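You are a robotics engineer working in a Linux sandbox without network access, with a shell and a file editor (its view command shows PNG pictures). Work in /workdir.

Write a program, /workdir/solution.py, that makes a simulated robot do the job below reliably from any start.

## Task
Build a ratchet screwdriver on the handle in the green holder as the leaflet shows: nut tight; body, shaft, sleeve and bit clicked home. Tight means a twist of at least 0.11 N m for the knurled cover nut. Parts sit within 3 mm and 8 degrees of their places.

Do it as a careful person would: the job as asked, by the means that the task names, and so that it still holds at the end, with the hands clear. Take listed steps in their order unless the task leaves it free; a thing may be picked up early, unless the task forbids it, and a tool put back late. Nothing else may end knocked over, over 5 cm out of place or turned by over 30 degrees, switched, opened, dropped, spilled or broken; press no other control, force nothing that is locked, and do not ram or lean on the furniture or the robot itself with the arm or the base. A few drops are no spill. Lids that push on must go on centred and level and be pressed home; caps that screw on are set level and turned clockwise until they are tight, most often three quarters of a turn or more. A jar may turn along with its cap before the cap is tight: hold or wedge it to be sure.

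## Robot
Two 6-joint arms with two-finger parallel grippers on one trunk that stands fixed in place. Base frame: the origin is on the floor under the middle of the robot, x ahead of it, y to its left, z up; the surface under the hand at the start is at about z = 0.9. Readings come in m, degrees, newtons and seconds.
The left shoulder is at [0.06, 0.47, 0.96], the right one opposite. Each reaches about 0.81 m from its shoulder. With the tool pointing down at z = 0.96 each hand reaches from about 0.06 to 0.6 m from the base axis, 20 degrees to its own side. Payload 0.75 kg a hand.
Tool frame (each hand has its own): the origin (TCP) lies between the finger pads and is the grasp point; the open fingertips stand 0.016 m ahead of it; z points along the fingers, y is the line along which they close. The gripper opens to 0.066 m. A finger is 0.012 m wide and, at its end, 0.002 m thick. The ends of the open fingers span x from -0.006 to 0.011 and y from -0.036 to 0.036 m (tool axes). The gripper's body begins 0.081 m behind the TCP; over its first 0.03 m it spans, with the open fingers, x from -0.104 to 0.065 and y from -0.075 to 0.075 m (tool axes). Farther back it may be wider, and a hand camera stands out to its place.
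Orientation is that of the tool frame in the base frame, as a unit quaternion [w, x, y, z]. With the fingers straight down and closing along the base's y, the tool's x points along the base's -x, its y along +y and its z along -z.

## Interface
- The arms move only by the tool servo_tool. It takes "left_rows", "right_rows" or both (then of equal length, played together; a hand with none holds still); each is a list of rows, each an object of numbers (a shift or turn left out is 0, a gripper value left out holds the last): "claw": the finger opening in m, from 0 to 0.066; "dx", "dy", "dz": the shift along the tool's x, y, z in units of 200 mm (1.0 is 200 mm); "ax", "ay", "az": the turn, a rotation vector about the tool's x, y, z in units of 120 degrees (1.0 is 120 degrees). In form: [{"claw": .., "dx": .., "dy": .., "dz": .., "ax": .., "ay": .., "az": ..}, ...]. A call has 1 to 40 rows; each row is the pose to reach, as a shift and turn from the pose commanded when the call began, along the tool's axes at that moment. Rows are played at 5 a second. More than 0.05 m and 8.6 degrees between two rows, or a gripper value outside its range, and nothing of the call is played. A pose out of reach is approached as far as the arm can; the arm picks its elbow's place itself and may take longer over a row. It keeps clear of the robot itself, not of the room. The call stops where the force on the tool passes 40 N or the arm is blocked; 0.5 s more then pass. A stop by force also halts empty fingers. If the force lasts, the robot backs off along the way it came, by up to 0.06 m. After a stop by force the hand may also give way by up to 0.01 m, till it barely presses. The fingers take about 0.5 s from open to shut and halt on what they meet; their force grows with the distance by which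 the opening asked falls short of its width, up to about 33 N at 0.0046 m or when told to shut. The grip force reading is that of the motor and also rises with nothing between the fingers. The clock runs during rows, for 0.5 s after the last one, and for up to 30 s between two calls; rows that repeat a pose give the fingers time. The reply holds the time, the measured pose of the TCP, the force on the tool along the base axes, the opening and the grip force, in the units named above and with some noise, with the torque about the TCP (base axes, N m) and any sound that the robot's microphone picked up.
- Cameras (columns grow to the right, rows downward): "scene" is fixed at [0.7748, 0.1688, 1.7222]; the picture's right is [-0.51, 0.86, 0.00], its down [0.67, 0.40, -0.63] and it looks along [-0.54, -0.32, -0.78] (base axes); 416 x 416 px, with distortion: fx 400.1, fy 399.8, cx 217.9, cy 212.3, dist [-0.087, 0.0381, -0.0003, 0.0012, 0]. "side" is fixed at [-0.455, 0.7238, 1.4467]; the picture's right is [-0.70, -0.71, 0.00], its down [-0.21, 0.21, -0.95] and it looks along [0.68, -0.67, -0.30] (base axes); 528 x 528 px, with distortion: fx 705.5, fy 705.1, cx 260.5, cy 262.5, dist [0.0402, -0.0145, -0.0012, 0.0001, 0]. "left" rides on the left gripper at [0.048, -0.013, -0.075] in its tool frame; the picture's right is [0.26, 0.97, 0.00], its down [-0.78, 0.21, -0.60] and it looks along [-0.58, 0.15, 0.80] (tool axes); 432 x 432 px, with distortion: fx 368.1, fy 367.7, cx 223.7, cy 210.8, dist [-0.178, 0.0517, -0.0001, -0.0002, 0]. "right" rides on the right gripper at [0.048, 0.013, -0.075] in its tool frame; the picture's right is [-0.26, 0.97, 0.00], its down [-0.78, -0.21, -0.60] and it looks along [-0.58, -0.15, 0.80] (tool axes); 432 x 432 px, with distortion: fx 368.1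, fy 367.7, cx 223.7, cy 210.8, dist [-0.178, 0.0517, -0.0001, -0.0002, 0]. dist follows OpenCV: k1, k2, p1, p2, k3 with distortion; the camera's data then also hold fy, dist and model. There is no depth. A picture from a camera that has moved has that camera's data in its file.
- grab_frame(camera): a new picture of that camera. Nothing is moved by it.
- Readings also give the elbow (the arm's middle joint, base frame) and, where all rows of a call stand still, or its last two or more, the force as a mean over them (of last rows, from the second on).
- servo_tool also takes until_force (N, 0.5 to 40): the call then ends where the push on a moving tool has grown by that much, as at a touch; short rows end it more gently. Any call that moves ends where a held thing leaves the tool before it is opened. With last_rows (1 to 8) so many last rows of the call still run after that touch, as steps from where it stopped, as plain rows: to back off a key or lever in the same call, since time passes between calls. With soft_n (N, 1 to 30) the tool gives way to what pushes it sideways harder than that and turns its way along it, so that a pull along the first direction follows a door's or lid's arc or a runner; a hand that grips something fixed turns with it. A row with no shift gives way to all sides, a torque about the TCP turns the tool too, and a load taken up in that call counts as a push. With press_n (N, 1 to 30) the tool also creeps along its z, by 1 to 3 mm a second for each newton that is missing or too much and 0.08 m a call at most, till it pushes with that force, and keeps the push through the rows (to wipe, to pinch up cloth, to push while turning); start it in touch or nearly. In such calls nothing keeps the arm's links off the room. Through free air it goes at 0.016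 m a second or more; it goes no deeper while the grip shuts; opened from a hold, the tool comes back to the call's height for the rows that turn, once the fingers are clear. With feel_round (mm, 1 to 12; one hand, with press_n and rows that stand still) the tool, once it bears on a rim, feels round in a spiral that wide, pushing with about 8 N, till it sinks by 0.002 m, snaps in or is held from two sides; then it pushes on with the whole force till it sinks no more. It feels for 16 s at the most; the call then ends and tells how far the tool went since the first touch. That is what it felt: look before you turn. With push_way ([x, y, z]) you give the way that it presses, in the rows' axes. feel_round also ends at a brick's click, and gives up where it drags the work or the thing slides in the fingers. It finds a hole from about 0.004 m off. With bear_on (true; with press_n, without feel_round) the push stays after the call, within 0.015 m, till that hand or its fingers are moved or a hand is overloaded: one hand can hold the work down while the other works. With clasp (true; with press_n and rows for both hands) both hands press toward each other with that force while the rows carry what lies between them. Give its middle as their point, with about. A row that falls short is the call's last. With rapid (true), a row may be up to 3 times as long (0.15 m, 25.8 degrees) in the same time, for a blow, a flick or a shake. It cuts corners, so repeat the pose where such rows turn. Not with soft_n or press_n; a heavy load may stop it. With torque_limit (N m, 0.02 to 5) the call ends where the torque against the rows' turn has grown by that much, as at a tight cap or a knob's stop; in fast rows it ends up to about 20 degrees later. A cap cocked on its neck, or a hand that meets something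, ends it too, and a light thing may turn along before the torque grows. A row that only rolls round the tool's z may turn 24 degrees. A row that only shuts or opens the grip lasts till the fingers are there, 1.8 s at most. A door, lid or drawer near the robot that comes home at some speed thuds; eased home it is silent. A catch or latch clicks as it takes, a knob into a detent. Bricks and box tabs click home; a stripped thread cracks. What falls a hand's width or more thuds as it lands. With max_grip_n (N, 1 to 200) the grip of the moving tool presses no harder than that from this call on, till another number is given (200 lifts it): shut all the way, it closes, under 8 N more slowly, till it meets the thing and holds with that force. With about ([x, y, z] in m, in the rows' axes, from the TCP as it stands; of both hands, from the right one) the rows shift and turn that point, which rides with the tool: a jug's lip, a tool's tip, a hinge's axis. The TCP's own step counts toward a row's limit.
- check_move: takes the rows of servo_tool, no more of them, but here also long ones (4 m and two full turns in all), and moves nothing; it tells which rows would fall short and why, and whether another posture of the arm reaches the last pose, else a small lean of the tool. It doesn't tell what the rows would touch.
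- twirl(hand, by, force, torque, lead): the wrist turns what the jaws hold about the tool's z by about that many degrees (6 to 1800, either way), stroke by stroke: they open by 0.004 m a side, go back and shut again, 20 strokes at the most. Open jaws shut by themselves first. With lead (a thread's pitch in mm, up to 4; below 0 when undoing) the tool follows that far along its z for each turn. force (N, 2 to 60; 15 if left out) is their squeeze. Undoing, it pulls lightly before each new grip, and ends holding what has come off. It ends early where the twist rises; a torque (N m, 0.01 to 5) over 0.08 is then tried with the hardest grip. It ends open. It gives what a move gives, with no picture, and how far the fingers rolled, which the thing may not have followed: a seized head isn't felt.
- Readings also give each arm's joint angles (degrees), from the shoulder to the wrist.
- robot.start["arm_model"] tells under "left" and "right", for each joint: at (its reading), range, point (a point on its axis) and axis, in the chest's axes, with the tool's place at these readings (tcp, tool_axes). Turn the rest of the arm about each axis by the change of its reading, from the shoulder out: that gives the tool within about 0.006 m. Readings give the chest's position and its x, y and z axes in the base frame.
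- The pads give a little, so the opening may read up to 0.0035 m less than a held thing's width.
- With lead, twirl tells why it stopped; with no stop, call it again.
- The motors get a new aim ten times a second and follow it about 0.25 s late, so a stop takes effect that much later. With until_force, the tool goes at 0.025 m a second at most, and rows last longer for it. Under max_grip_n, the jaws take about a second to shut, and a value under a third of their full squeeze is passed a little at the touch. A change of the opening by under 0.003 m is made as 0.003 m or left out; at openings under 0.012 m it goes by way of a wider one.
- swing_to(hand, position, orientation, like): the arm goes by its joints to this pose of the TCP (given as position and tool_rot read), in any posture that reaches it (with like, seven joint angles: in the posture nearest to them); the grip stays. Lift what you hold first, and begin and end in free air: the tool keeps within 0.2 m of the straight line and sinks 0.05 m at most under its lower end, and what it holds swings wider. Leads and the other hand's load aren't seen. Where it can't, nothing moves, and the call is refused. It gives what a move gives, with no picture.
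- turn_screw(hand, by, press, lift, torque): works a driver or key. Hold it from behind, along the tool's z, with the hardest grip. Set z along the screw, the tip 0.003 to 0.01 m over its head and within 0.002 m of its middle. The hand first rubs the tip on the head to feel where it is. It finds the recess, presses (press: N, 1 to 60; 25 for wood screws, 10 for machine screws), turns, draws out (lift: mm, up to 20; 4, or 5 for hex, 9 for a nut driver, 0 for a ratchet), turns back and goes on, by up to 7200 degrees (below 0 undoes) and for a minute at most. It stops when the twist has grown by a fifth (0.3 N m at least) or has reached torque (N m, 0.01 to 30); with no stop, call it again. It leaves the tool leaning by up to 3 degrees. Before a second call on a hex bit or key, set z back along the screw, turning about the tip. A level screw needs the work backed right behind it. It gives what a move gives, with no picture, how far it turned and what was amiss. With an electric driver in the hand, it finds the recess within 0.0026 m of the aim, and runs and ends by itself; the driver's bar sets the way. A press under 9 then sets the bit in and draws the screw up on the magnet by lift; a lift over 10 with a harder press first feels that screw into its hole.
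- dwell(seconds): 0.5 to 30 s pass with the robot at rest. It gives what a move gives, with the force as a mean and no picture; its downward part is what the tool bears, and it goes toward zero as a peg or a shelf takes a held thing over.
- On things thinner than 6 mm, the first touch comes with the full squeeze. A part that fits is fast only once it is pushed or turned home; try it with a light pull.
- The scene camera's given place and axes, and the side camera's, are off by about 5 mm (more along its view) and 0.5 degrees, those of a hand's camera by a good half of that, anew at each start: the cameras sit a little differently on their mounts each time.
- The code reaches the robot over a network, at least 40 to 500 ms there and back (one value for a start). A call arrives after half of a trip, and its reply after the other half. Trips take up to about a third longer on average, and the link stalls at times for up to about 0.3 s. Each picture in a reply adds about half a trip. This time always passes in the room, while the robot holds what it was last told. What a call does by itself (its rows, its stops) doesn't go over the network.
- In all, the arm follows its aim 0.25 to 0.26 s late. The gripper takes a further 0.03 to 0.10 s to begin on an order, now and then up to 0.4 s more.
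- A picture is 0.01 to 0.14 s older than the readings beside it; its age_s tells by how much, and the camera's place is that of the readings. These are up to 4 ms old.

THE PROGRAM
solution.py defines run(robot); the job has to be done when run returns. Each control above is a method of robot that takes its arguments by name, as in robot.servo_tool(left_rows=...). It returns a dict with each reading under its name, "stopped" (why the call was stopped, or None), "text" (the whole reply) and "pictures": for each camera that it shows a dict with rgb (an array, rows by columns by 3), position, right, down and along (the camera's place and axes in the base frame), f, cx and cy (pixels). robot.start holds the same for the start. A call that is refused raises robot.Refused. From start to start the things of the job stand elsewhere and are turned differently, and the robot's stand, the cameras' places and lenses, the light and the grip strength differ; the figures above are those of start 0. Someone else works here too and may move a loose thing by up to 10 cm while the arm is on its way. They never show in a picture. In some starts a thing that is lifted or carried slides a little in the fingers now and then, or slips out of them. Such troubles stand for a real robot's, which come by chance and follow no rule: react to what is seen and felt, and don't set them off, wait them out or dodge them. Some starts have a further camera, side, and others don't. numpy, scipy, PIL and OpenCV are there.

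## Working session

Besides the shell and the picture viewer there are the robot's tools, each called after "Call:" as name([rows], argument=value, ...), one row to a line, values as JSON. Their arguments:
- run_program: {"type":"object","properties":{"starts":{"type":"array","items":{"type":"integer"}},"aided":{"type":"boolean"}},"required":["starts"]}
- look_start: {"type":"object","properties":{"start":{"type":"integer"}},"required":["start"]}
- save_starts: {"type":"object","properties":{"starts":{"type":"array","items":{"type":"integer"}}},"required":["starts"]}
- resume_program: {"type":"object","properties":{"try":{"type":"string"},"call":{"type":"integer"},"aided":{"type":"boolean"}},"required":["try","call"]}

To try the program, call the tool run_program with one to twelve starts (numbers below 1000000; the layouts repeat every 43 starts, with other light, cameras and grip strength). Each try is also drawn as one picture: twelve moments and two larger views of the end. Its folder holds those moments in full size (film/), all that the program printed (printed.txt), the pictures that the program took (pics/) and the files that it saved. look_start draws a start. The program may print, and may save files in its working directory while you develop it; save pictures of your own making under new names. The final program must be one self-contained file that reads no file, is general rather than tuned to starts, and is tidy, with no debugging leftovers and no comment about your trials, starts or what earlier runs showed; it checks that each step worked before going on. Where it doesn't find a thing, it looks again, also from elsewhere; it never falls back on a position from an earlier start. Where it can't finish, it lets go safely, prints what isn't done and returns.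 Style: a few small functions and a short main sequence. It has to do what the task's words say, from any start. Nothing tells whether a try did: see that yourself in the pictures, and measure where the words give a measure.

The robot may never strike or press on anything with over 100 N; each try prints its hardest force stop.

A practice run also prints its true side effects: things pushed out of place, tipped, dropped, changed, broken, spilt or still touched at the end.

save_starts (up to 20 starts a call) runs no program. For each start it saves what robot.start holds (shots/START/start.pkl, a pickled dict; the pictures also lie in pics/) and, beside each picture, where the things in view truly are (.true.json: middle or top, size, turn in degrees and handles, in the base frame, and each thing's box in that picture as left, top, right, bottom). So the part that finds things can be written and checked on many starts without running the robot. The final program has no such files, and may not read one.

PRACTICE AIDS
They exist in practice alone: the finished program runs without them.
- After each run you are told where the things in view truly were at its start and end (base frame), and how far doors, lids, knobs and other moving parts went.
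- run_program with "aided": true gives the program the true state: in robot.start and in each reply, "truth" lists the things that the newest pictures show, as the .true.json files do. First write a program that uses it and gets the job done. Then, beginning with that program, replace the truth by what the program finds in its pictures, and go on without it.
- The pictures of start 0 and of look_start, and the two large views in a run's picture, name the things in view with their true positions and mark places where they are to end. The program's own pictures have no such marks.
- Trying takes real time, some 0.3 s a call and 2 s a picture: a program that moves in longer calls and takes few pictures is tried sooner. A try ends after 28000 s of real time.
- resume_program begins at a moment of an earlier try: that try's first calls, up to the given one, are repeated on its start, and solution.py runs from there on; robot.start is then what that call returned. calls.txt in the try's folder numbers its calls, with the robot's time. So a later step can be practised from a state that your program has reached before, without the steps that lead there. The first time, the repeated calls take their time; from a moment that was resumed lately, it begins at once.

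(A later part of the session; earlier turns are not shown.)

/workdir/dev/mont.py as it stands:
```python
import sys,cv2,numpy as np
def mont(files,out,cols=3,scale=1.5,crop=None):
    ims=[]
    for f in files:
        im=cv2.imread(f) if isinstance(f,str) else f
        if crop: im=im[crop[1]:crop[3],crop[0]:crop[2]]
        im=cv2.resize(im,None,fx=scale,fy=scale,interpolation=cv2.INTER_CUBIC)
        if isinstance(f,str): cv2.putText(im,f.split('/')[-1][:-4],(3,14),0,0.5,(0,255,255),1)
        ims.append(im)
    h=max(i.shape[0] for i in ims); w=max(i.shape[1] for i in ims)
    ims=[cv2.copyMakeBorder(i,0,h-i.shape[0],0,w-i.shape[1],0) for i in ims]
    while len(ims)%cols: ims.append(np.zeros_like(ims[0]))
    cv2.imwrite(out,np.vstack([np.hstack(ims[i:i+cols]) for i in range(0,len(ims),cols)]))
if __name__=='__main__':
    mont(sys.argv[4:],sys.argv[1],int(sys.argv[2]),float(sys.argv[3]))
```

```bash
cd /workdir; cat runs/010_start3/log.txt | cut -c1-220; python dev/mont.py v/a.png 4 1 runs/010_start3/side_*.png
```

```text
mount [2.22 -1.98 -2.26 0.06 0.35 0.12] [0.21 0.16 0.12 0.09 0.11 0.05] 0.81
mount [1.15 -0.35 -1.75 -0.29 0.18 0.01] [0.20 0.15 0.12 0.09 0.11 0.05] 0.8
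body [-41.   9. 100.   3.  59. -12.]
   look 1 body_hover [-0.04 -1.74 1.09 -1.16 0.54 -0.99] sd [0.16 0.12 0.14 0.11 0.15 0.08] board:0.91/44 body:0.61/250 gear:0.61/56 shaft:0.62/15
      settle 1 [0.50 0.69 -0.61 0.77 -0.15 -0.43]
      settle 1 [0.12 -0.07 0.66 -0.14 -0.13 0.11]
   look 2 body_at [-0.26 0.14 -0.14 -0.25 0.00 -0.05] sd [0.07 0.04 0.08 0.10 0.12 0.13] board:0.86/39 body:0.67/313
      settle 0 [0.37 -0.15 0.80 0.11 -0.14 0.16]
  grip (array([-2.4,  2. , -0.2]), 0.0296, 32.6, None, []) [0.01 -0.40 0.21 -0.12 0.03 0.10]
   look 3 body_shut [0.08 0.01 0.08 0.02 0.00 -0.07] sd [0.53 0.16 0.51 0.18 0.19 0.13] board:0.90/34 body:0.68/284
        body [-0.14 0.14 -0.11 0.11 0.07 -0.28] sd [0.07 0.04 0.11 0.21 0.17 0.50]
     truth ratchet body [0.392, 0.195, 0.927] yaw -90.0 tilt 0 [0.905, 0.949]
  up (array([-0.2,  0.4, -1.9]), 0.0296, 32.9, None, [])
   look 4 body_up [0.22 -0.12 -0.23 0.12 -0.06 -0.08] sd [0.23 0.20 0.19 0.17 0.19 0.13] board:0.90/31 body:0.69/285 gear:0.68/36
        body [-0.07 0.03 0.10 -0.02 -0.07 0.04] sd [0.07 0.04 0.11 0.21 0.17 0.49]
     truth ratchet body [0.391, 0.196, 0.953] yaw -90.0 tilt 1 [0.931, 0.975]
     truth ratchet body [0.358, 0.076, 1.018] yaw -89.0 tilt 0 [0.996, 1.04]
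     truth ratchet body [0.357, 0.075, 1.016] yaw -139.0 tilt 0 [0.994, 1.038]
   look 5 body_back [0.17 0.13 -0.16 0.09 -0.03 0.01] sd [0.23 0.20 0.19 0.17 0.18 0.13] board:0.91/31 body:0.68/285 gear:0.72/40
        body [0.07 -0.03 -0.05 0.04 0.04 0.01] sd [0.07 0.04 0.11 0.21 0.17 0.49]
      settle 15 [0.63 -0.52 0.66 -0.46 -0.46 -0.65]
  down (array([ 1. ,  0.2, -1.4]), 0.0296, 33.5, None, []) [0.66 -0.50 0.49 -0.17 -0.15 -0.08]
   look 6 body_left [-0.29 -0.04 0.28 0.05 -0.01 0.01] sd [0.24 0.20 0.19 0.16 0.17 0.13] board:0.89/42 body:0.65/235 gear:0.63/29 shaft:0.72/1
        body [0.46 -0.35 -0.43 0.42 -0.20 0.06] sd [0.24 0.17 0.24 0.27 0.28 0.65]
     truth ratchet body [0.392, 0.195, 0.927] yaw -90.0 tilt 0 [0.905, 0.949]
gear [-47.  17.  89.   4.  63. -18.]
   look 7 gear_hover [-0.28 0.14 -0.15 -0.29 -0.20 -0.01] sd [0.13 0.11 0.11 0.09 0.13 0.06] board:0.90/24 body:0.63/146 gear:0.63/86 shaft:0.64/46 collar:0.73/92
      settle 3 [-0.16 0.11 0.03 -0.14 -0.23 -0.07]
      settle 1 [-0.36 0.02 0.89 -0.02 -0.13 -0.16]
   look 8 gear_at [0.21 -0.49 -0.04 0.19 -0.02 0.21] sd [0.10 0.05 0.10 0.13 0.12 0.11] board:0.83/14 body:0.59/103 gear:0.59/110
      settle 2 [-0.17 -0.14 0.03 -0.20 -0.12 -0.37]
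  grip (array([ 2.6, -3.2,  0.9]), 0.0097, 32.5, None, []) [-0.10 -0.00 -0.00 0.00 0.00 0.00]
   look 9 gear_shut [-0.33 -0.03 0.16 0.12 -0.06 -0.00] sd [0.14 0.08 0.15 0.13 0.14 0.11] board:0.79/8 body:0.66/106 gear:0.68/63 shaft:0.57/16
        gear [-0.32 0.12 0.15 -0.43 -1.27 1.27] sd [0.22 0.08 0.44 0.37 0.53 1.63]
     truth ratchet gear [0.392, 0.136, 0.932] yaw -90.0 tilt 1 [0.916, 0.947]
  up (array([ 0.5, -0.4, -1.4]), 0.0097, 34.0, None, [])
   look 10 gear_up [0.15 -0.05 0.24 -0.09 0.02 -0.05] sd [0.11 0.11 0.11 0.10 0.13 0.08] board:0.90/10 body:0.68/159 gear:0.67/62 shaft:0.57/41 collar:0.69/34
        gear [-0.18 -0.02 0.04 0.09 -1.38 -0.31] sd [0.23 0.08 0.46 0.35 0.56 1.67]
     truth ratchet gear [0.391, 0.137, 0.958] yaw -90.0 tilt 1 [0.942, 0.973]
     truth ratchet gear [0.358, 0.076, 1.02] yaw -90.0 tilt 1 [1.004, 1.036]
     truth ratchet gear [0.356, 0.076, 1.02] yaw -140.0 tilt 2 [1.004, 1.035]
   look 11 gear_back [-0.04 0.26 -0.42 -0.01 0.04 -0.02] sd [0.11 0.11 0.11 0.09 0.12 0.07] board:0.88/12 body:0.68/160 gear:0.67/63 shaft:0.59/45 collar:0.76/44
        gear [0.05 -0.02 -0.04 -0.02 -0.05 -0.12] sd [0.22 0.08 0.46 0.35 0.55 1.70]
      settle 5 [0.10 0.33 0.11 0.13 0.27 0.05]
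  down (array([-3.1,  3.5, -0.9]), 0.0097, 33.4, None, []) [0.26 -0.47 0.01 -0.11 -0.29 -0.22]
   look 12 gear_left [0.16 -0.36 0.09 0.06 0.03 -0.04] sd [0.12 0.12 0.11 0.10 0.12 0.08] board:0.92/18 body:0.66/154 gear:0.66/92 shaft:0.46/32 collar:0.72/32
        gear [0.02 -0.37 0.30 -0.13 -1.02 0.19] sd [0.23 0.15 0.40 0.38 0.52 1.92]
     truth ratchet gear [0.392, 0.135, 0.932] yaw -89.0 tilt 0 [0.916, 0.947]
pawl1 [-53.   9. 101.  11.  63. -58.]
   look 13 pawl1_hover [0.27 0.82 0.51 -0.23 0.23 -0.13] sd [0.14 0.14 0.14 0.11 0.12 0.06] board:0.93/55 body:0.67/64 shaft:0.62/20 bush:0.74/82 pawl1:0.55/43 pawl2:0.71/42
      settle 0 [-0.09 -1.04 0.76 -0.15 0.04 0.04]
      settle 5 [-0.34 -0.34 0.61 -0.32 -0.43 -0.63]
   look 14 pawl1_at [-0.39 -0.02 -0.07 -0.09 0.09 -0.06] sd [0.05 0.05 0.08 0.09 0.08 0.06] board:0.71/39 body:0.68/85 bush:0.74/82 pawl1:0.67/58 pawl2:0.67/54
      settle 0 [0.07 -0.29 0.68 -0.23 -0.52 -0.57]
  grip (array([1.5, 0. , 1.1]), 0.0037, 33.0, None, []) [0.51 -0.49 0.30 -0.11 -0.12 -0.01]
   look 15 pawl1_shut [-0.03 -0.16 0.08 0.06 -0.06 0.11] sd [0.07 0.08 0.09 0.11 0.18 0.10] board:0.89/31 bush:0.77/101 pawl1:0.41/14 pawl2:0.67/57
        pawl1 [-0.35 -0.08 -0.25 0.07 -0.74 -0.95] sd [0.39 0.16 0.58 0.49 1.49 1.58]
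     truth steel pawl [0.332, 0.16, 0.93] yaw -89.0 tilt 0 [0.916, 0.943]
     truth steel pawl [0.332, 0.115, 0.929] yaw -90.0 tilt 0 [0.916, 0.943]
  up (array([-2.4,  2.5, -3.1]), 0.0037, 32.5, None, [])
   look 16 pawl1_up [0.45 0.21 -0.26 0.07 0.01 0.09] sd [0.14 0.12 0.12 0.10 0.15 0.09] board:0.92/44 shaft:0.83/9 bush:0.75/87 pawl1:0.72/27 pawl2:0.69/46
        pawl1 [0.13 0.10 -0.24 -0.15 0.28 0.45] sd [0.36 0.15 0.56 0.45 1.42 1.36]
     truth steel pawl [0.332, 0.16, 0.959] yaw -89.0 tilt 0 [0.946, 0.973]
     truth steel pawl [0.332, 0.115, 0.929] yaw -90.0 tilt 0 [0.916, 0.943]
     truth steel pawl [0.357, 0.076, 1.023] yaw -120.0 tilt 1 [1.009, 1.036]
     truth steel pawl [0.332, 0.115, 0.929] yaw -90.0 tilt 0 [0.916, 0.943]
     truth steel pawl [0.357, 0.075, 1.02] yaw -170.0 tilt 0 [1.007, 1.034]
     truth steel pawl [0.332, 0.115, 0.929] yaw -90.0 tilt 0 [0.916, 0.943]
   look 17 pawl1_back [-0.11 -0.14 0.24 -0.02 0.01 0.00] sd [0.14 0.13 0.12 0.10 0.15 0.08] board:0.92/44 shaft:0.69/14 bush:0.75/86 pawl1:0.77/28 pawl2:0.71/44
        pawl1 [0.45 0.00 0.18 -0.04 -0.36 -0.42] sd [0.36 0.14 0.56 0.44 1.39 1.26]
      settle 12 [-0.21 0.17 0.42 -0.09 0.08 -0.36]
  down (array([ 1.3, -1.6,  7.7]), 0.0037, 32.8, None, []) [1.11 -1.11 0.52 -0.10 -0.10 -0.05]
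   look 18 pawl1_left [0.02 0.02 -0.00 0.04 -0.05 -0.04] sd [0.11 0.13 0.12 0.11 0.11 0.08] board:0.91/50 body:0.62/34 shaft:0.92/5 bush:0.76/87 pawl1:0.61/50 pawl2:0.68/46
        pawl1 [-0.04 -0.47 -0.04 0.34 -0.01 -0.07] sd [0.37 0.20 0.44 0.53 0.79 0.92]
     truth steel pawl [0.332, 0.16, 0.929] yaw -90.0 tilt 0 [0.916, 0.943]
     truth steel pawl [0.332, 0.115, 0.929] yaw -90.0 tilt 0 [0.916, 0.943]
bush [-46.   1. 112.   4.  55. -18.]
   look 19 bush_hover [-0.00 0.07 -0.56 -0.12 0.07 -0.07] sd [0.11 0.15 0.14 0.13 0.11 0.07] board:0.94/61 body:0.73/147 bush:0.65/93 pawl1:0.63/42 pawl2:0.87/34
      settle 2 [-0.41 -0.40 -0.05 -0.11 -0.17 0.14]
      settle 1 [-0.18 0.17 0.41 0.01 -0.07 -0.08]
   look 20 bush_at [0.03 -0.46 -0.00 -0.00 0.16 -0.05] sd [0.07 0.05 0.11 0.13 0.09 0.06] board:0.85/54 body:0.71/168 gear:0.65/5 bush:0.73/118
      settle 1 [0.04 0.34 0.42 0.02 -0.24 -0.16]
  grip (array([ 0.5, -0.7, -0.6]), 0.0133, 33.4, None, []) [0.00 -0.01 0.01 0.02 0.11 -0.01]
   look 21 bush_shut [-0.06 0.07 -0.27 0.09 -0.14 -0.14] sd [0.09 0.08 0.19 0.16 0.15 0.08] board:0.90/51 body:0.73/108 bush:0.74/86 pawl1:0.68/1
        bush [-0.17 0.06 0.13 0.02 0.66 -0.05] sd [0.22 0.09 0.37 0.44 0.64 1.84]
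     truth small bronze bush [0.331, 0.205, 0.931] yaw -90.0 tilt 0 [0.925, 0.937]
  up (array([ 0. ,  0.4, -1.2]), 0.0133, 33.0, None, [])
   look 22 bush_up [0.09 0.18 0.36 0.01 0.04 0.24] sd [0.13 0.16 0.16 0.16 0.13 0.08] board:0.89/58 body:0.75/100 bush:0.73/87 pawl1:0.70/37 pawl2:0.82/8
        bush [-0.04 0.02 0.02 -0.04 -0.43 0.15] sd [0.21 0.09 0.36 0.44 0.66 1.83]
     truth small bronze bush [0.331, 0.206, 0.959] yaw -90.0 tilt 0 [0.953, 0.965]
     truth small bronze bush [0.357, 0.078, 1.028] yaw -90.0 tilt 0 [1.022, 1.034]
     truth small bronze bush [0.355, 0.076, 1.024] yaw -140.0 tilt 0 [1.018, 1.03]
   look 23 bush_back [-0.20 0.06 0.19 0.01 0.09 0.14] sd [0.13 0.16 0.15 0.16 0.13 0.08] board:0.88/59 body:0.71/93 bush:0.74/86 pawl1:0.70/44 pawl2:0.87/12
        bush [-0.00 0.03 0.11 0.01 0.02 -0.03] sd [0.22 0.09 0.37 0.44 0.66 1.84]
      settle 3 [-0.05 -0.20 0.14 -0.00 -0.00 0.09]
  down (array([ 1.2, -1.8,  1.4]), 0.0133, 33.6, None, []) [-0.04 0.04 0.07 -0.27 -0.17 0.03]
   look 24 bush_left [0.36 0.00 -0.08 -0.06 -0.06 -0.07] sd [0.12 0.15 0.18 0.15 0.14 0.09] board:0.88/59 body:0.75/143 bush:0.67/99 pawl1:0.63/25 pawl2:0.86/9
        bush [-0.39 -0.01 -0.19 0.45 -0.05 0.01] sd [0.24 0.14 0.36 0.59 0.66 2.00]
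     truth small bronze bush [0.331, 0.205, 0.931] yaw -90.0 tilt 0 [0.925, 0.937]
magnet [-58.  20.  86.   6.  64. -30.]
   look 25 magnet_hover [-1.15 -0.02 0.35 -0.22 -0.24 -0.10] sd [0.09 0.11 0.11 0.08 0.08 0.06] board:0.88/42 gear:0.69/67 collar:0.63/153 pawl2:0.64/45 magnet:0.78/23 sleeve:0.50/66
      settle 0 [-0.17 0.38 0.71 -0.00 0.01 0.03]
      settle 1 [-0.07 0.47 -0.60 -0.08 0.13 -0.32]
   look 26 magnet_at [-0.15 -0.27 0.12 0.05 0.00 -0.10] sd [0.06 0.05 0.11 0.08 0.09 0.06] board:0.88/25 gear:0.77/9 collar:0.64/204 pawl2:0.58/63 magnet:0.71/31
      settle 2 [0.39 -0.17 -0.88 -0.46 0.20 -0.36]
  grip (array([ 0.6, -1.4,  1.4]), 0.0048, 33.1, None, []) [0.00 0.00 -0.10 0.00 -0.00 0.00]
   look 27 magnet_shut [0.03 -0.10 -0.16 0.03 0.01 0.06] sd [0.08 0.07 0.15 0.13 0.15 0.10] board:0.87/21 gear:0.90/9 pawl2:0.58/63 magnet:0.82/7 sleeve:0.29/16
        magnet [0.03 0.02 -0.02 0.01 0.01 -0.06] sd [0.37 0.18 0.59 0.50 1.74 1.98]
     truth rod magnet [0.332, 0.07, 0.928] yaw -90.0 tilt 0 [0.921, 0.935]
  up (array([ 0.5,  0.6, -1. ]), 0.0048, 32.9, None, [])
   look 28 magnet_up [0.30 0.11 0.24 -0.06 -0.00 -0.03] sd [0.09 0.10 0.10 0.09 0.11 0.06] board:0.92/34 gear:0.67/67 collar:0.72/4 pawl2:0.65/50 magnet:0.89/8 sleeve:0.61/68
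        magnet [0.01 0.03 -0.02 0.01 0.09 -0.07] sd [0.36 0.17 0.59 0.50 1.73 1.98]
     truth rod magnet [0.332, 0.07, 0.955] yaw -91.0 tilt 1 [0.948, 0.962]
     truth rod magnet [0.355, 0.076, 1.024] yaw -91.0 tilt 0 [1.017, 1.031]
     truth rod magnet [0.357, 0.075, 1.022] yaw -141.0 tilt 1 [1.015, 1.029]
   look 29 magnet_back [-0.02 0.25 -0.07 -0.01 -0.03 -0.02] sd [0.09 0.10 0.10 0.09 0.11 0.06] board:0.91/36 gear:0.65/65 collar:0.81/4 pawl2:0.64/50 magnet:0.90/8 sleeve:0.63/68
        magnet [0.07 0.03 -0.01 0.01 -0.02 -0.07] sd [0.36 0.17 0.59 0.50 1.73 1.98]
      settle 4 [-0.11 0.19 0.70 0.15 0.23 -0.29]
  down (array([ 1.9, -3.9,  1.7]), 0.0048, 32.6, None, []) [0.01 0.62 0.15 -0.14 0.10 -0.13]
   look 30 magnet_left [-0.17 -0.15 -0.19 0.03 -0.03 -0.07] sd [0.08 0.10 0.13 0.08 0.10 0.06] board:0.91/32 gear:0.68/72 collar:0.64/134 pawl2:0.67/50 magnet:0.78/24 sleeve:0.41/40
        magnet [-0.14 0.34 -0.17 -0.40 -0.10 -0.00] sd [0.32 0.20 0.43 0.84 0.92 2.00]
     truth rod magnet [0.332, 0.071, 0.928] yaw -91.0 tilt 0 [0.921, 0.935]
shaft [-51.  23.  72.   4.  74. -22.]
   look 31 shaft_hover [-0.11 0.36 -0.51 0.19 0.08 0.19] sd [0.21 0.14 0.17 0.08 0.11 0.05] board:0.94/48 gear:0.58/47 shaft:0.46/80 collar:0.62/206 nut:0.69/107
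      settle 0 [0.55 0.02 1.05 -0.02 -0.20 -0.28]
      settle 10 [-0.10 -0.22 0.02 -0.53 0.28 -0.07]
   look 32 shaft_at [0.18 -0.45 0.10 -0.09 0.01 0.05] sd [0.10 0.06 0.08 0.05 0.09 0.05] board:0.90/21 gear:0.64/86 shaft:0.53/103 collar:0.68/206 nut:0.44/29
      settle 0 [-0.27 0.26 -0.09 -0.43 0.28 -0.12]
  grip (array([-1.4,  2.3,  0.3]), 0.0095, 32.8, None, []) [0.10 -0.30 0.40 0.00 0.00 -0.00]
   look 33 shaft_shut [-0.05 0.05 -0.03 -0.01 -0.13 0.06] sd [0.14 0.14 0.10 0.10 0.12 0.06] board:0.91/24 gear:0.66/86 shaft:0.57/87 collar:0.70/258 nut:0.50/37
        shaft [-0.31 0.04 -0.20 -0.15 -1.31 0.51] sd [0.28 0.09 0.50 0.33 0.28 1.57]
     truth screwdriver shaft [0.392, 0.085, 0.95] yaw -90.0 tilt 0 [0.913, 0.987]
  up (array([-2.2,  3.3, -3.5]), 0.0095, 33.2, None, [])
   look 34 shaft_up [-0.22 0.22 -0.12 0.01 -0.00 0.04] sd [0.21 0.18 0.14 0.10 0.13 0.06] board:0.94/47 gear:0.67/64 shaft:0.50/98 collar:0.61/227 nut:0.69/95
        shaft [0.02 -0.06 0.02 -0.04 -0.05 0.28] sd [0.28 0.09 0.51 0.31 0.30 1.46]
     truth screwdriver shaft [0.392, 0.084, 0.979] yaw -90.0 tilt 0 [0.942, 1.016]
     truth screwdriver shaft [0.356, 0.076, 1.037] yaw -90.0 tilt 0 [1.0, 1.074]
     truth screwdriver shaft [0.356, 0.075, 1.039] yaw -140.0 tilt 1 [1.002, 1.076]
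   look 35 shaft_back [0.12 0.29 0.09 0.09 -0.03 -0.05] sd [0.20 0.18 0.14 0.10 0.13 0.06] board:0.93/46 gear:0.67/63 shaft:0.47/98 collar:0.61/229 nut:0.70/92
        shaft [0.04 -0.02 0.00 -0.07 -0.01 0.19] sd [0.28 0.09 0.51 0.30 0.30 1.45]
      settle 2 [-0.20 -0.03 -0.67 0.11 -0.07 0.18]
  down (array([ 3.6, -4.5,  2.5]), 0.0095, 33.2, None, []) [0.62 -0.07 -0.02 -0.24 -0.02 -0.22]
   look 36 shaft_left [-0.14 -0.50 0.11 -0.05 0.01 0.00] sd [0.21 0.19 0.14 0.11 0.13 0.06] board:0.90/47 gear:0.66/69 shaft:0.44/86 collar:0.62/227 nut:0.70/83
        shaft [-0.38 -0.03 -0.01 0.01 -0.28 -0.00] sd [0.26 0.16 0.46 0.20 0.28 2.00]
     truth screwdriver shaft [0.392, 0.086, 0.95] yaw -89.0 tilt 0 [0.913, 0.987]
```

View /workdir/v/a.png

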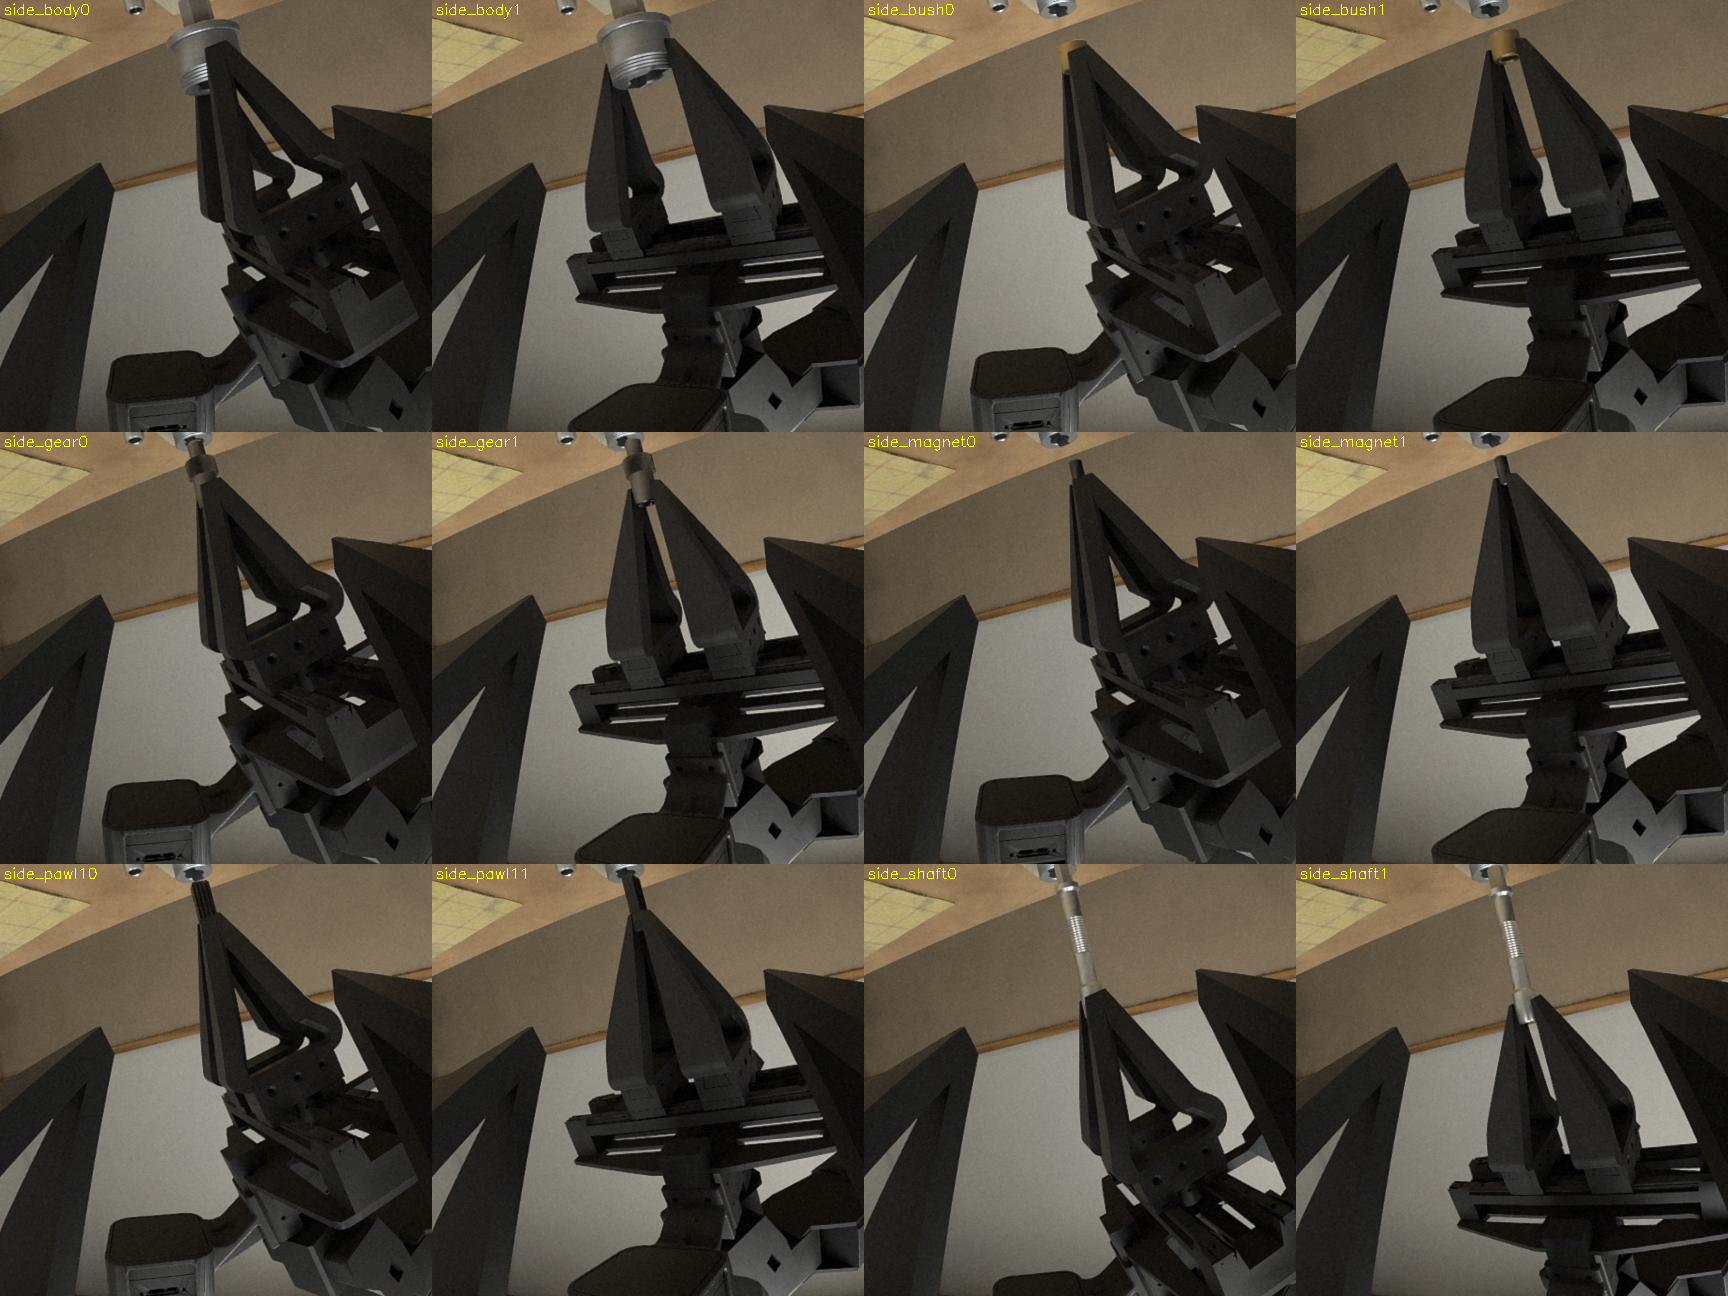

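```bash
cd /workdir; ls; ls src dev runs; cat src/mk.sh; cat src/a_geo.py src/b_vis.py
```

```text
dev
pics
runs
shots
solution.py
src
start0
v
dev:
bundle.py
cal_f.pkl
cal_f.py
cal_h.py
cal_p.pkl
cal_p.py
cam0.py
crop.py
e1.py
e2.py
e3.py
fits.pkl
lib0.py
lib1.py
mod0.py
mod1.py
mont.py
prof.py
t1.py
t2.py
t3.py
t4.py
t5.pkl
t5.py
t6.py
vis.py

runs:
003_start3
004_start3
005_start3
005_start6
005_start9
006_start3
007_start3
008_start3
009_start3
010_start3

src:
a_geo.py
b_vis.py
c_mod.py
d_hand.py
e10.py
e11.py
e12.py
e_base.py
mk.sh
x_dbg.py
cd /workdir/src; cat a_geo.py b_vis.py c_mod.py d_hand.py x_dbg.py "$@" > ../solution.py; python -c "import ast;ast.parse(open('../solution.py').read())"
"""Builds the ratchet screwdriver on the handle in the green holder.

Poses are 4x4 matrices in the base frame, in metres; the sizes of things are in millimetres.
"""
import cv2
import numpy as np
from scipy.spatial import ConvexHull
from scipy.spatial.transform import Rotation

MM, DEG = 1e-3, np.pi / 180
TABLE = 0.9


# ---------------------------------------------------------------- poses

def turn(vector):
    return cv2.Rodrigues(np.asarray(vector, float))[0]


def frame(place=(0, 0, 0), axes=np.eye(3)):
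    pose = np.eye(4)
    pose[:3, :3], pose[:3, 3] = axes, place
    return pose


def shift(x=0, y=0, z=0):
    return frame(np.array([x, y, z]) * MM)


def spin(x=0, y=0, z=0):
    return frame(axes=turn(np.array([x, y, z]) * DEG))


def inv(pose):
    return frame(-pose[:3, :3].T @ pose[:3, 3], pose[:3, :3].T)


def apply(pose, points):
    return points @ pose[:3, :3].T + pose[:3, 3]


def nudged(pose, change):
    """The pose shifted and turned about its own origin by a 6-vector in its parent's axes."""
    return frame(pose[:3, 3] + change[:3], turn(change[3:]) @ pose[:3, :3])


def change(start, end):
    return np.r_[end[:3, 3] - start[:3, 3], Rotation.from_matrix(end[:3, :3] @ start[:3, :3].T).as_rotvec()]


def between(start, end, step, angle):
    """Poses along the straight way from start to end, at most step mm and angle degrees apart."""
    whole = change(start, end)
    count = int(max(np.linalg.norm(whole[:3]) / (step * MM), np.linalg.norm(whole[3:]) / (angle * DEG))) + 1
    return [nudged(start, whole * (k + 1) / count) for k in range(count)]


def yaw(pose):
    return np.arctan2(pose[1, 0] - pose[0, 1], pose[0, 0] + pose[1, 1]) / DEG


def wrap(angle, period=360):
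    return (angle + period / 2) % period - period / 2


# ---------------------------------------------------------------- the arms' kinematics

SHOULDER = {'left': np.array([0.06, 0.47, 0.96]), 'right': np.array([0.06, -0.47, 0.96])}
UPPER_ARM, FOREARM, WRIST_TO_TCP, ELBOW_BEND = 0.3059, 0.3, 0.1997, 11.25 * DEG


def forward(side, q):
    waist = turn([0, 0, q[0]])
    upper, fore = waist @ turn([0, q[1] + ELBOW_BEND, 0]), waist @ turn([0, q[1] + q[2], 0])
    axes = fore @ turn([0, 0, q[3]]) @ turn([0, q[4], 0]) @ turn([0, 0, q[5]])
    return frame(SHOULDER[side] + upper[:, 2] * UPPER_ARM + fore[:, 2] * FOREARM + axes[:, 2] * WRIST_TO_TCP, axes)


def joints(side, pose):
    """The joint angles for a pose of the TCP; beyond reach, those of the stretched arm."""
    wrist = pose[:3, 3] - pose[:3, 2] * WRIST_TO_TCP - SHOULDER[side]
    elbow = np.arccos(np.clip((wrist @ wrist - UPPER_ARM ** 2 - FOREARM ** 2) / (2 * UPPER_ARM * FOREARM), -1, 1))
    waist = np.arctan2(wrist[1], wrist[0])
    upper = np.arctan2(np.hypot(*wrist[:2]), wrist[2]) - np.arctan2(FOREARM * np.sin(elbow), UPPER_ARM + FOREARM * np.cos(elbow))
    w = (turn([0, 0, waist]) @ turn([0, upper + elbow, 0])).T @ pose[:3, :3]
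    return np.array([waist, upper - ELBOW_BEND, elbow + ELBOW_BEND,
                     np.arctan2(w[1, 2], w[0, 2]), np.arccos(w[2, 2]), np.arctan2(w[2, 1], -w[2, 0])])


def bearing(side, place):
    return np.arctan2(*(place - SHOULDER[side])[1::-1]) / DEG


def pointing(heading, lean):
    """Fingers down, leaning out along the heading by lean degrees, with the camera behind them."""
    return spin(z=heading) @ spin(y=180 - lean)


# ---------------------------------------------------------------- shapes, and fitting them to pictures

def polygon(radius, z, count=20, start=0):
    angles = start * DEG + np.arange(count) * 2 * np.pi / count
    return np.c_[radius * np.cos(angles), radius * np.sin(angles), np.full(count, z)]


def hexagon(flats, z):
    return polygon(flats / np.sqrt(3), z, 6, 30)


def oblong(x, y, z):
    return np.array([[x, y, z], [-x, y, z], [-x, -y, z], [x, -y, z]], float)


class Shape:
    """The edges of a rigid thing, the convex blocks that it fills and the holes in their tops."""

    def __init__(self):
        self.lines, self.rings, self.walls, self.blocks, self.holes = [], [], [], [], []

    def path(self, points):
        self.lines += list(zip(points[:-1] * MM, points[1:] * MM))
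        return self

    def loop(self, points):
        return self.path(np.r_[points, points[:1]])

    def ring(self, radius, z, at=(0, 0)):
        self.rings.append((radius * MM, np.array([*at, z]) * MM))
        return self

    def block(self, *points):
        self.blocks.append(np.unique(ConvexHull(np.vstack(points) * MM).equations.round(7), axis=0))
        return self

    def hole(self, mouth):
        self.holes.append((ConvexHull(mouth[:, :2] * MM).equations, mouth[0, 2] * MM))
        return self

    def cylinder(self, radius, low, high):
        self.walls.append((radius * MM, low * MM, high * MM))
        return self.block(polygon(radius, low), polygon(radius, high))

    def prism(self, low, high):
        self.lines += list(zip(low * MM, high * MM))
        return self.block(low, high)

    def edges(self, eye, step):
        """Points along the edges and the outline as seen from eye, and the edges' directions."""
        points, ways, lines = [np.zeros((0, 3))], [np.zeros((0, 3))], list(self.lines)
        for radius, low, high in self.walls:
            if radius < np.hypot(*eye[:2]):
                for a in np.arctan2(eye[1], eye[0]) + np.arccos(radius / np.hypot(*eye[:2])) * np.array([1, -1]):
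                    lines.append(tuple(np.array([radius * np.cos(a), radius * np.sin(a), z]) for z in (low, high)))
        for a, b in lines:
            count = int(np.clip(np.linalg.norm(b - a) / step, 1, 60))
            points.append(a + np.outer((np.arange(count) + 0.5) / count, b - a))
            ways.append(np.tile((b - a) / np.linalg.norm(b - a), (count, 1)))
        for radius, middle in self.rings:
            circle = polygon(1, 0, int(np.clip(2 * np.pi * radius / step, 10, 72)))
            points.append(circle * radius + middle)
            ways.append(circle[:, [1, 0, 2]] * [-1, 1, 0])
        return np.vstack(points), np.vstack(ways)

    def hides(self, eye, points, margin):
        hidden = np.zeros(len(points), bool)
        for planes in self.blocks:
            a, b = planes[:, :3] @ eye + planes[:, 3] - margin, points @ planes[:, :3].T + planes[:, 3] - margin
            cut = a / np.where(a == b, 1, a - b)
            enter, leave = np.where((a > 0) & (b <= 0), cut, 0).max(1), np.where((a <= 0) & (b > 0), cut, 1).min(1)
            hidden |= ~((a > 0) & (b > 0)).any(1) & (enter < leave)
        for sides, z in self.holes:
            mouth = points + (eye - points) * ((z - points[:, 2]) / (eye[2] - points[:, 2]))[:, None]
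            inside = [(p[:, :2] @ sides[:, :2].T + sides[:, 2]).max(1) < 0.1 * MM for p in (points, mouth)]
            hidden &= ~((points[:, 2] < z) & inside[0] & inside[1] & (eye[2] > z))
        return hidden

    def distance(self, points):
        """Roughly how far outside the shape each point lies."""
        return np.min([(points @ planes[:, :3].T + planes[:, 3]).max(1) for planes in self.blocks], axis=0)


class Picture:
    def __init__(self, data):
        self.rgb, self.size = data['rgb'], len(data['rgb'])
        self.lens = np.array([[data['f'], 0, data['cx']], [0, data['fy'], data['cy']], [0, 0, 1]])
        self.distortion = np.asarray(data['dist'], float)
        axes = np.array([data['right'], data['down'], data['along']]).T
        self.pose = frame(data['position'], Rotation.from_matrix(axes).as_matrix())
        self.smooth = cv2.GaussianBlur(self.rgb.astype(np.float32) + 25, (0, 0), 0.7)

    def pixels(self, points):
        x, y = (points[:, :2] / np.maximum(points[:, 2:], 1e-3)).T
        k1, k2, p1, p2, _ = self.distortion
        r2 = np.minimum(x * x + y * y, 2)
        gain = 1 + r2 * (k1 + r2 * k2)
        bent = np.c_[x * gain + 2 * p1 * x * y + p2 * (r2 + 2 * x * x), y * gain + p1 * (r2 + 2 * y * y) + 2 * p2 * x * y]
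        return bent * self.lens.diagonal()[:2] + self.lens[:2, 2]

    def rays(self, pixels):
        flat = cv2.undistortPointsIter(np.asarray(pixels, float).reshape(-1, 1, 2), self.lens, self.distortion,
                                       None, None, (3, 20, 1e-6))[:, 0]
        return np.c_[flat, np.ones(len(flat))]

    def colours(self, pixels):
        pixels = pixels.astype(np.float32)
        return cv2.remap(self.smooth, pixels[..., 0], pixels[..., 1], cv2.INTER_LINEAR, borderMode=cv2.BORDER_REPLICATE)

    def outline(self, shapes, spacing=4):
        """The edge points in view of [(shape, pose in the camera)]: owners, points, pixels and normals."""
        found = []
        for k, (shape, pose) in enumerate(shapes):
            eye = inv(pose)[:3, 3]
            points, ways = shape.edges(eye, spacing * np.linalg.norm(eye) / self.lens[0, 0])
            placed = apply(pose, points)
            pixels = self.pixels(placed)
            along = self.pixels(apply(pose, points + ways * 1e-4)) - pixels
            length = np.linalg.norm(along, axis=1) + 1e-9
            ok = (pixels > 3).all(1) & (pixels < self.size - 4).all(1) & (length * placed[:, 2] > 2.5e-5 * self.lens[0, 0])
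            ok &= placed[:, 2] > 0.02
            for other, where in shapes:
                if ok.any():
                    margin = -0.2 * MM if other.lines or other.rings else 0.8 * MM
                    ok[ok] = ~other.hides(inv(where)[:3, 3], apply(inv(where), placed[ok]), margin)
            found.append((np.full(ok.sum(), k), points[ok], pixels[ok], (along[:, ::-1] * [1, -1] / length[:, None])[ok]))
        return [np.concatenate(column) for column in zip(*found)]

    def steps(self, pixels, normals, reach):
        """The offsets along the normals of the four strongest colour steps near each pixel, and their trust."""
        offsets = np.arange(-reach - 1.5, reach + 1.6, 0.5)
        line = pixels[:, None] + normals[:, None] * offsets[None, :, None]
        profile = sum(self.colours(line + normals[:, None, ::-1] * [k, -k]) for k in (-1.2, 0, 1.2)) / 3
        rise, level = profile[:, 2:] - profile[:, :-2], profile[:, 1:-1]
        light = rise.sum(2) / level.sum(2)
        power = np.sqrt(light ** 2 + 2 * ((rise / level - light[..., None]) ** 2).sum(2))
        slope = power * level.mean(2)
        a, b, c = slope[:, :-2], slope[:, 1:-1], slope[:, 2:]
        peaks = np.where((b > a) & (b >= c), power[:, 1:-1], 0)
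        places = offsets[2:-2] + np.clip(0.25 * (a - c) / np.minimum(a - 2 * b + c, -1e-9), -1, 1)
        best = np.argsort(-peaks, 1)[:, :4]
        places, peaks = np.take_along_axis(places, best, 1), np.take_along_axis(peaks, best, 1)
        return places, peaks ** 2 / (peaks ** 2 + 0.03 ** 2) * np.sqrt(peaks / (peaks[:, :1] + 1e-9))


def fit(picture, scene, spread, reaches, guess=None):
    """Adjusts x, expected near 0 within spread, till the shapes of scene(x) lie on the picture's edges.

    Returns x, its uncertainty, and for each edge point its shape's index and how well it is matched."""
    count = len(spread)
    z = np.zeros(count) if guess is None else guess / np.maximum(spread, 1e-12)
    for reach in reaches:
        owners, points, pixels, normals = picture.outline(scene(z * spread))
        if len(owners) < 8:
            return z * spread, spread, owners, np.zeros(len(owners))
        places, trust = picture.steps(pixels, normals, reach)

        def moved(z):
            poses = np.array([pose for _, pose in scene(z * spread)])[owners]
            placed = np.einsum('nij,nj->ni', poses[:, :3, :3], points) + poses[:, :3, 3]
            return ((picture.pixels(placed) - pixels) * normals).sum(1)

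        slopes = np.array([moved(z + 1e-3 * unit) / 1e-3 for unit in np.eye(count)]).T
        step = np.zeros(count)
        for width in np.geomspace(reach * 0.6, max(0.6, reach * 0.2), 10):
            misses = places - (slopes @ step)[:, None]
            match = trust * np.exp(-0.5 * (misses / width) ** 2)
            weights = match / (match.sum(1, keepdims=True) + 0.2) / max(1.0, width * 1.5) ** 2
            normal = slopes.T @ (slopes * weights.sum(1)[:, None]) + np.eye(count)
            step += np.linalg.solve(normal, slopes.T @ (weights * misses).sum(1) - z - step)
        z = z + step
    return z * spread, np.sqrt(np.linalg.inv(normal).diagonal()) * spread, owners, match.max(1)
```

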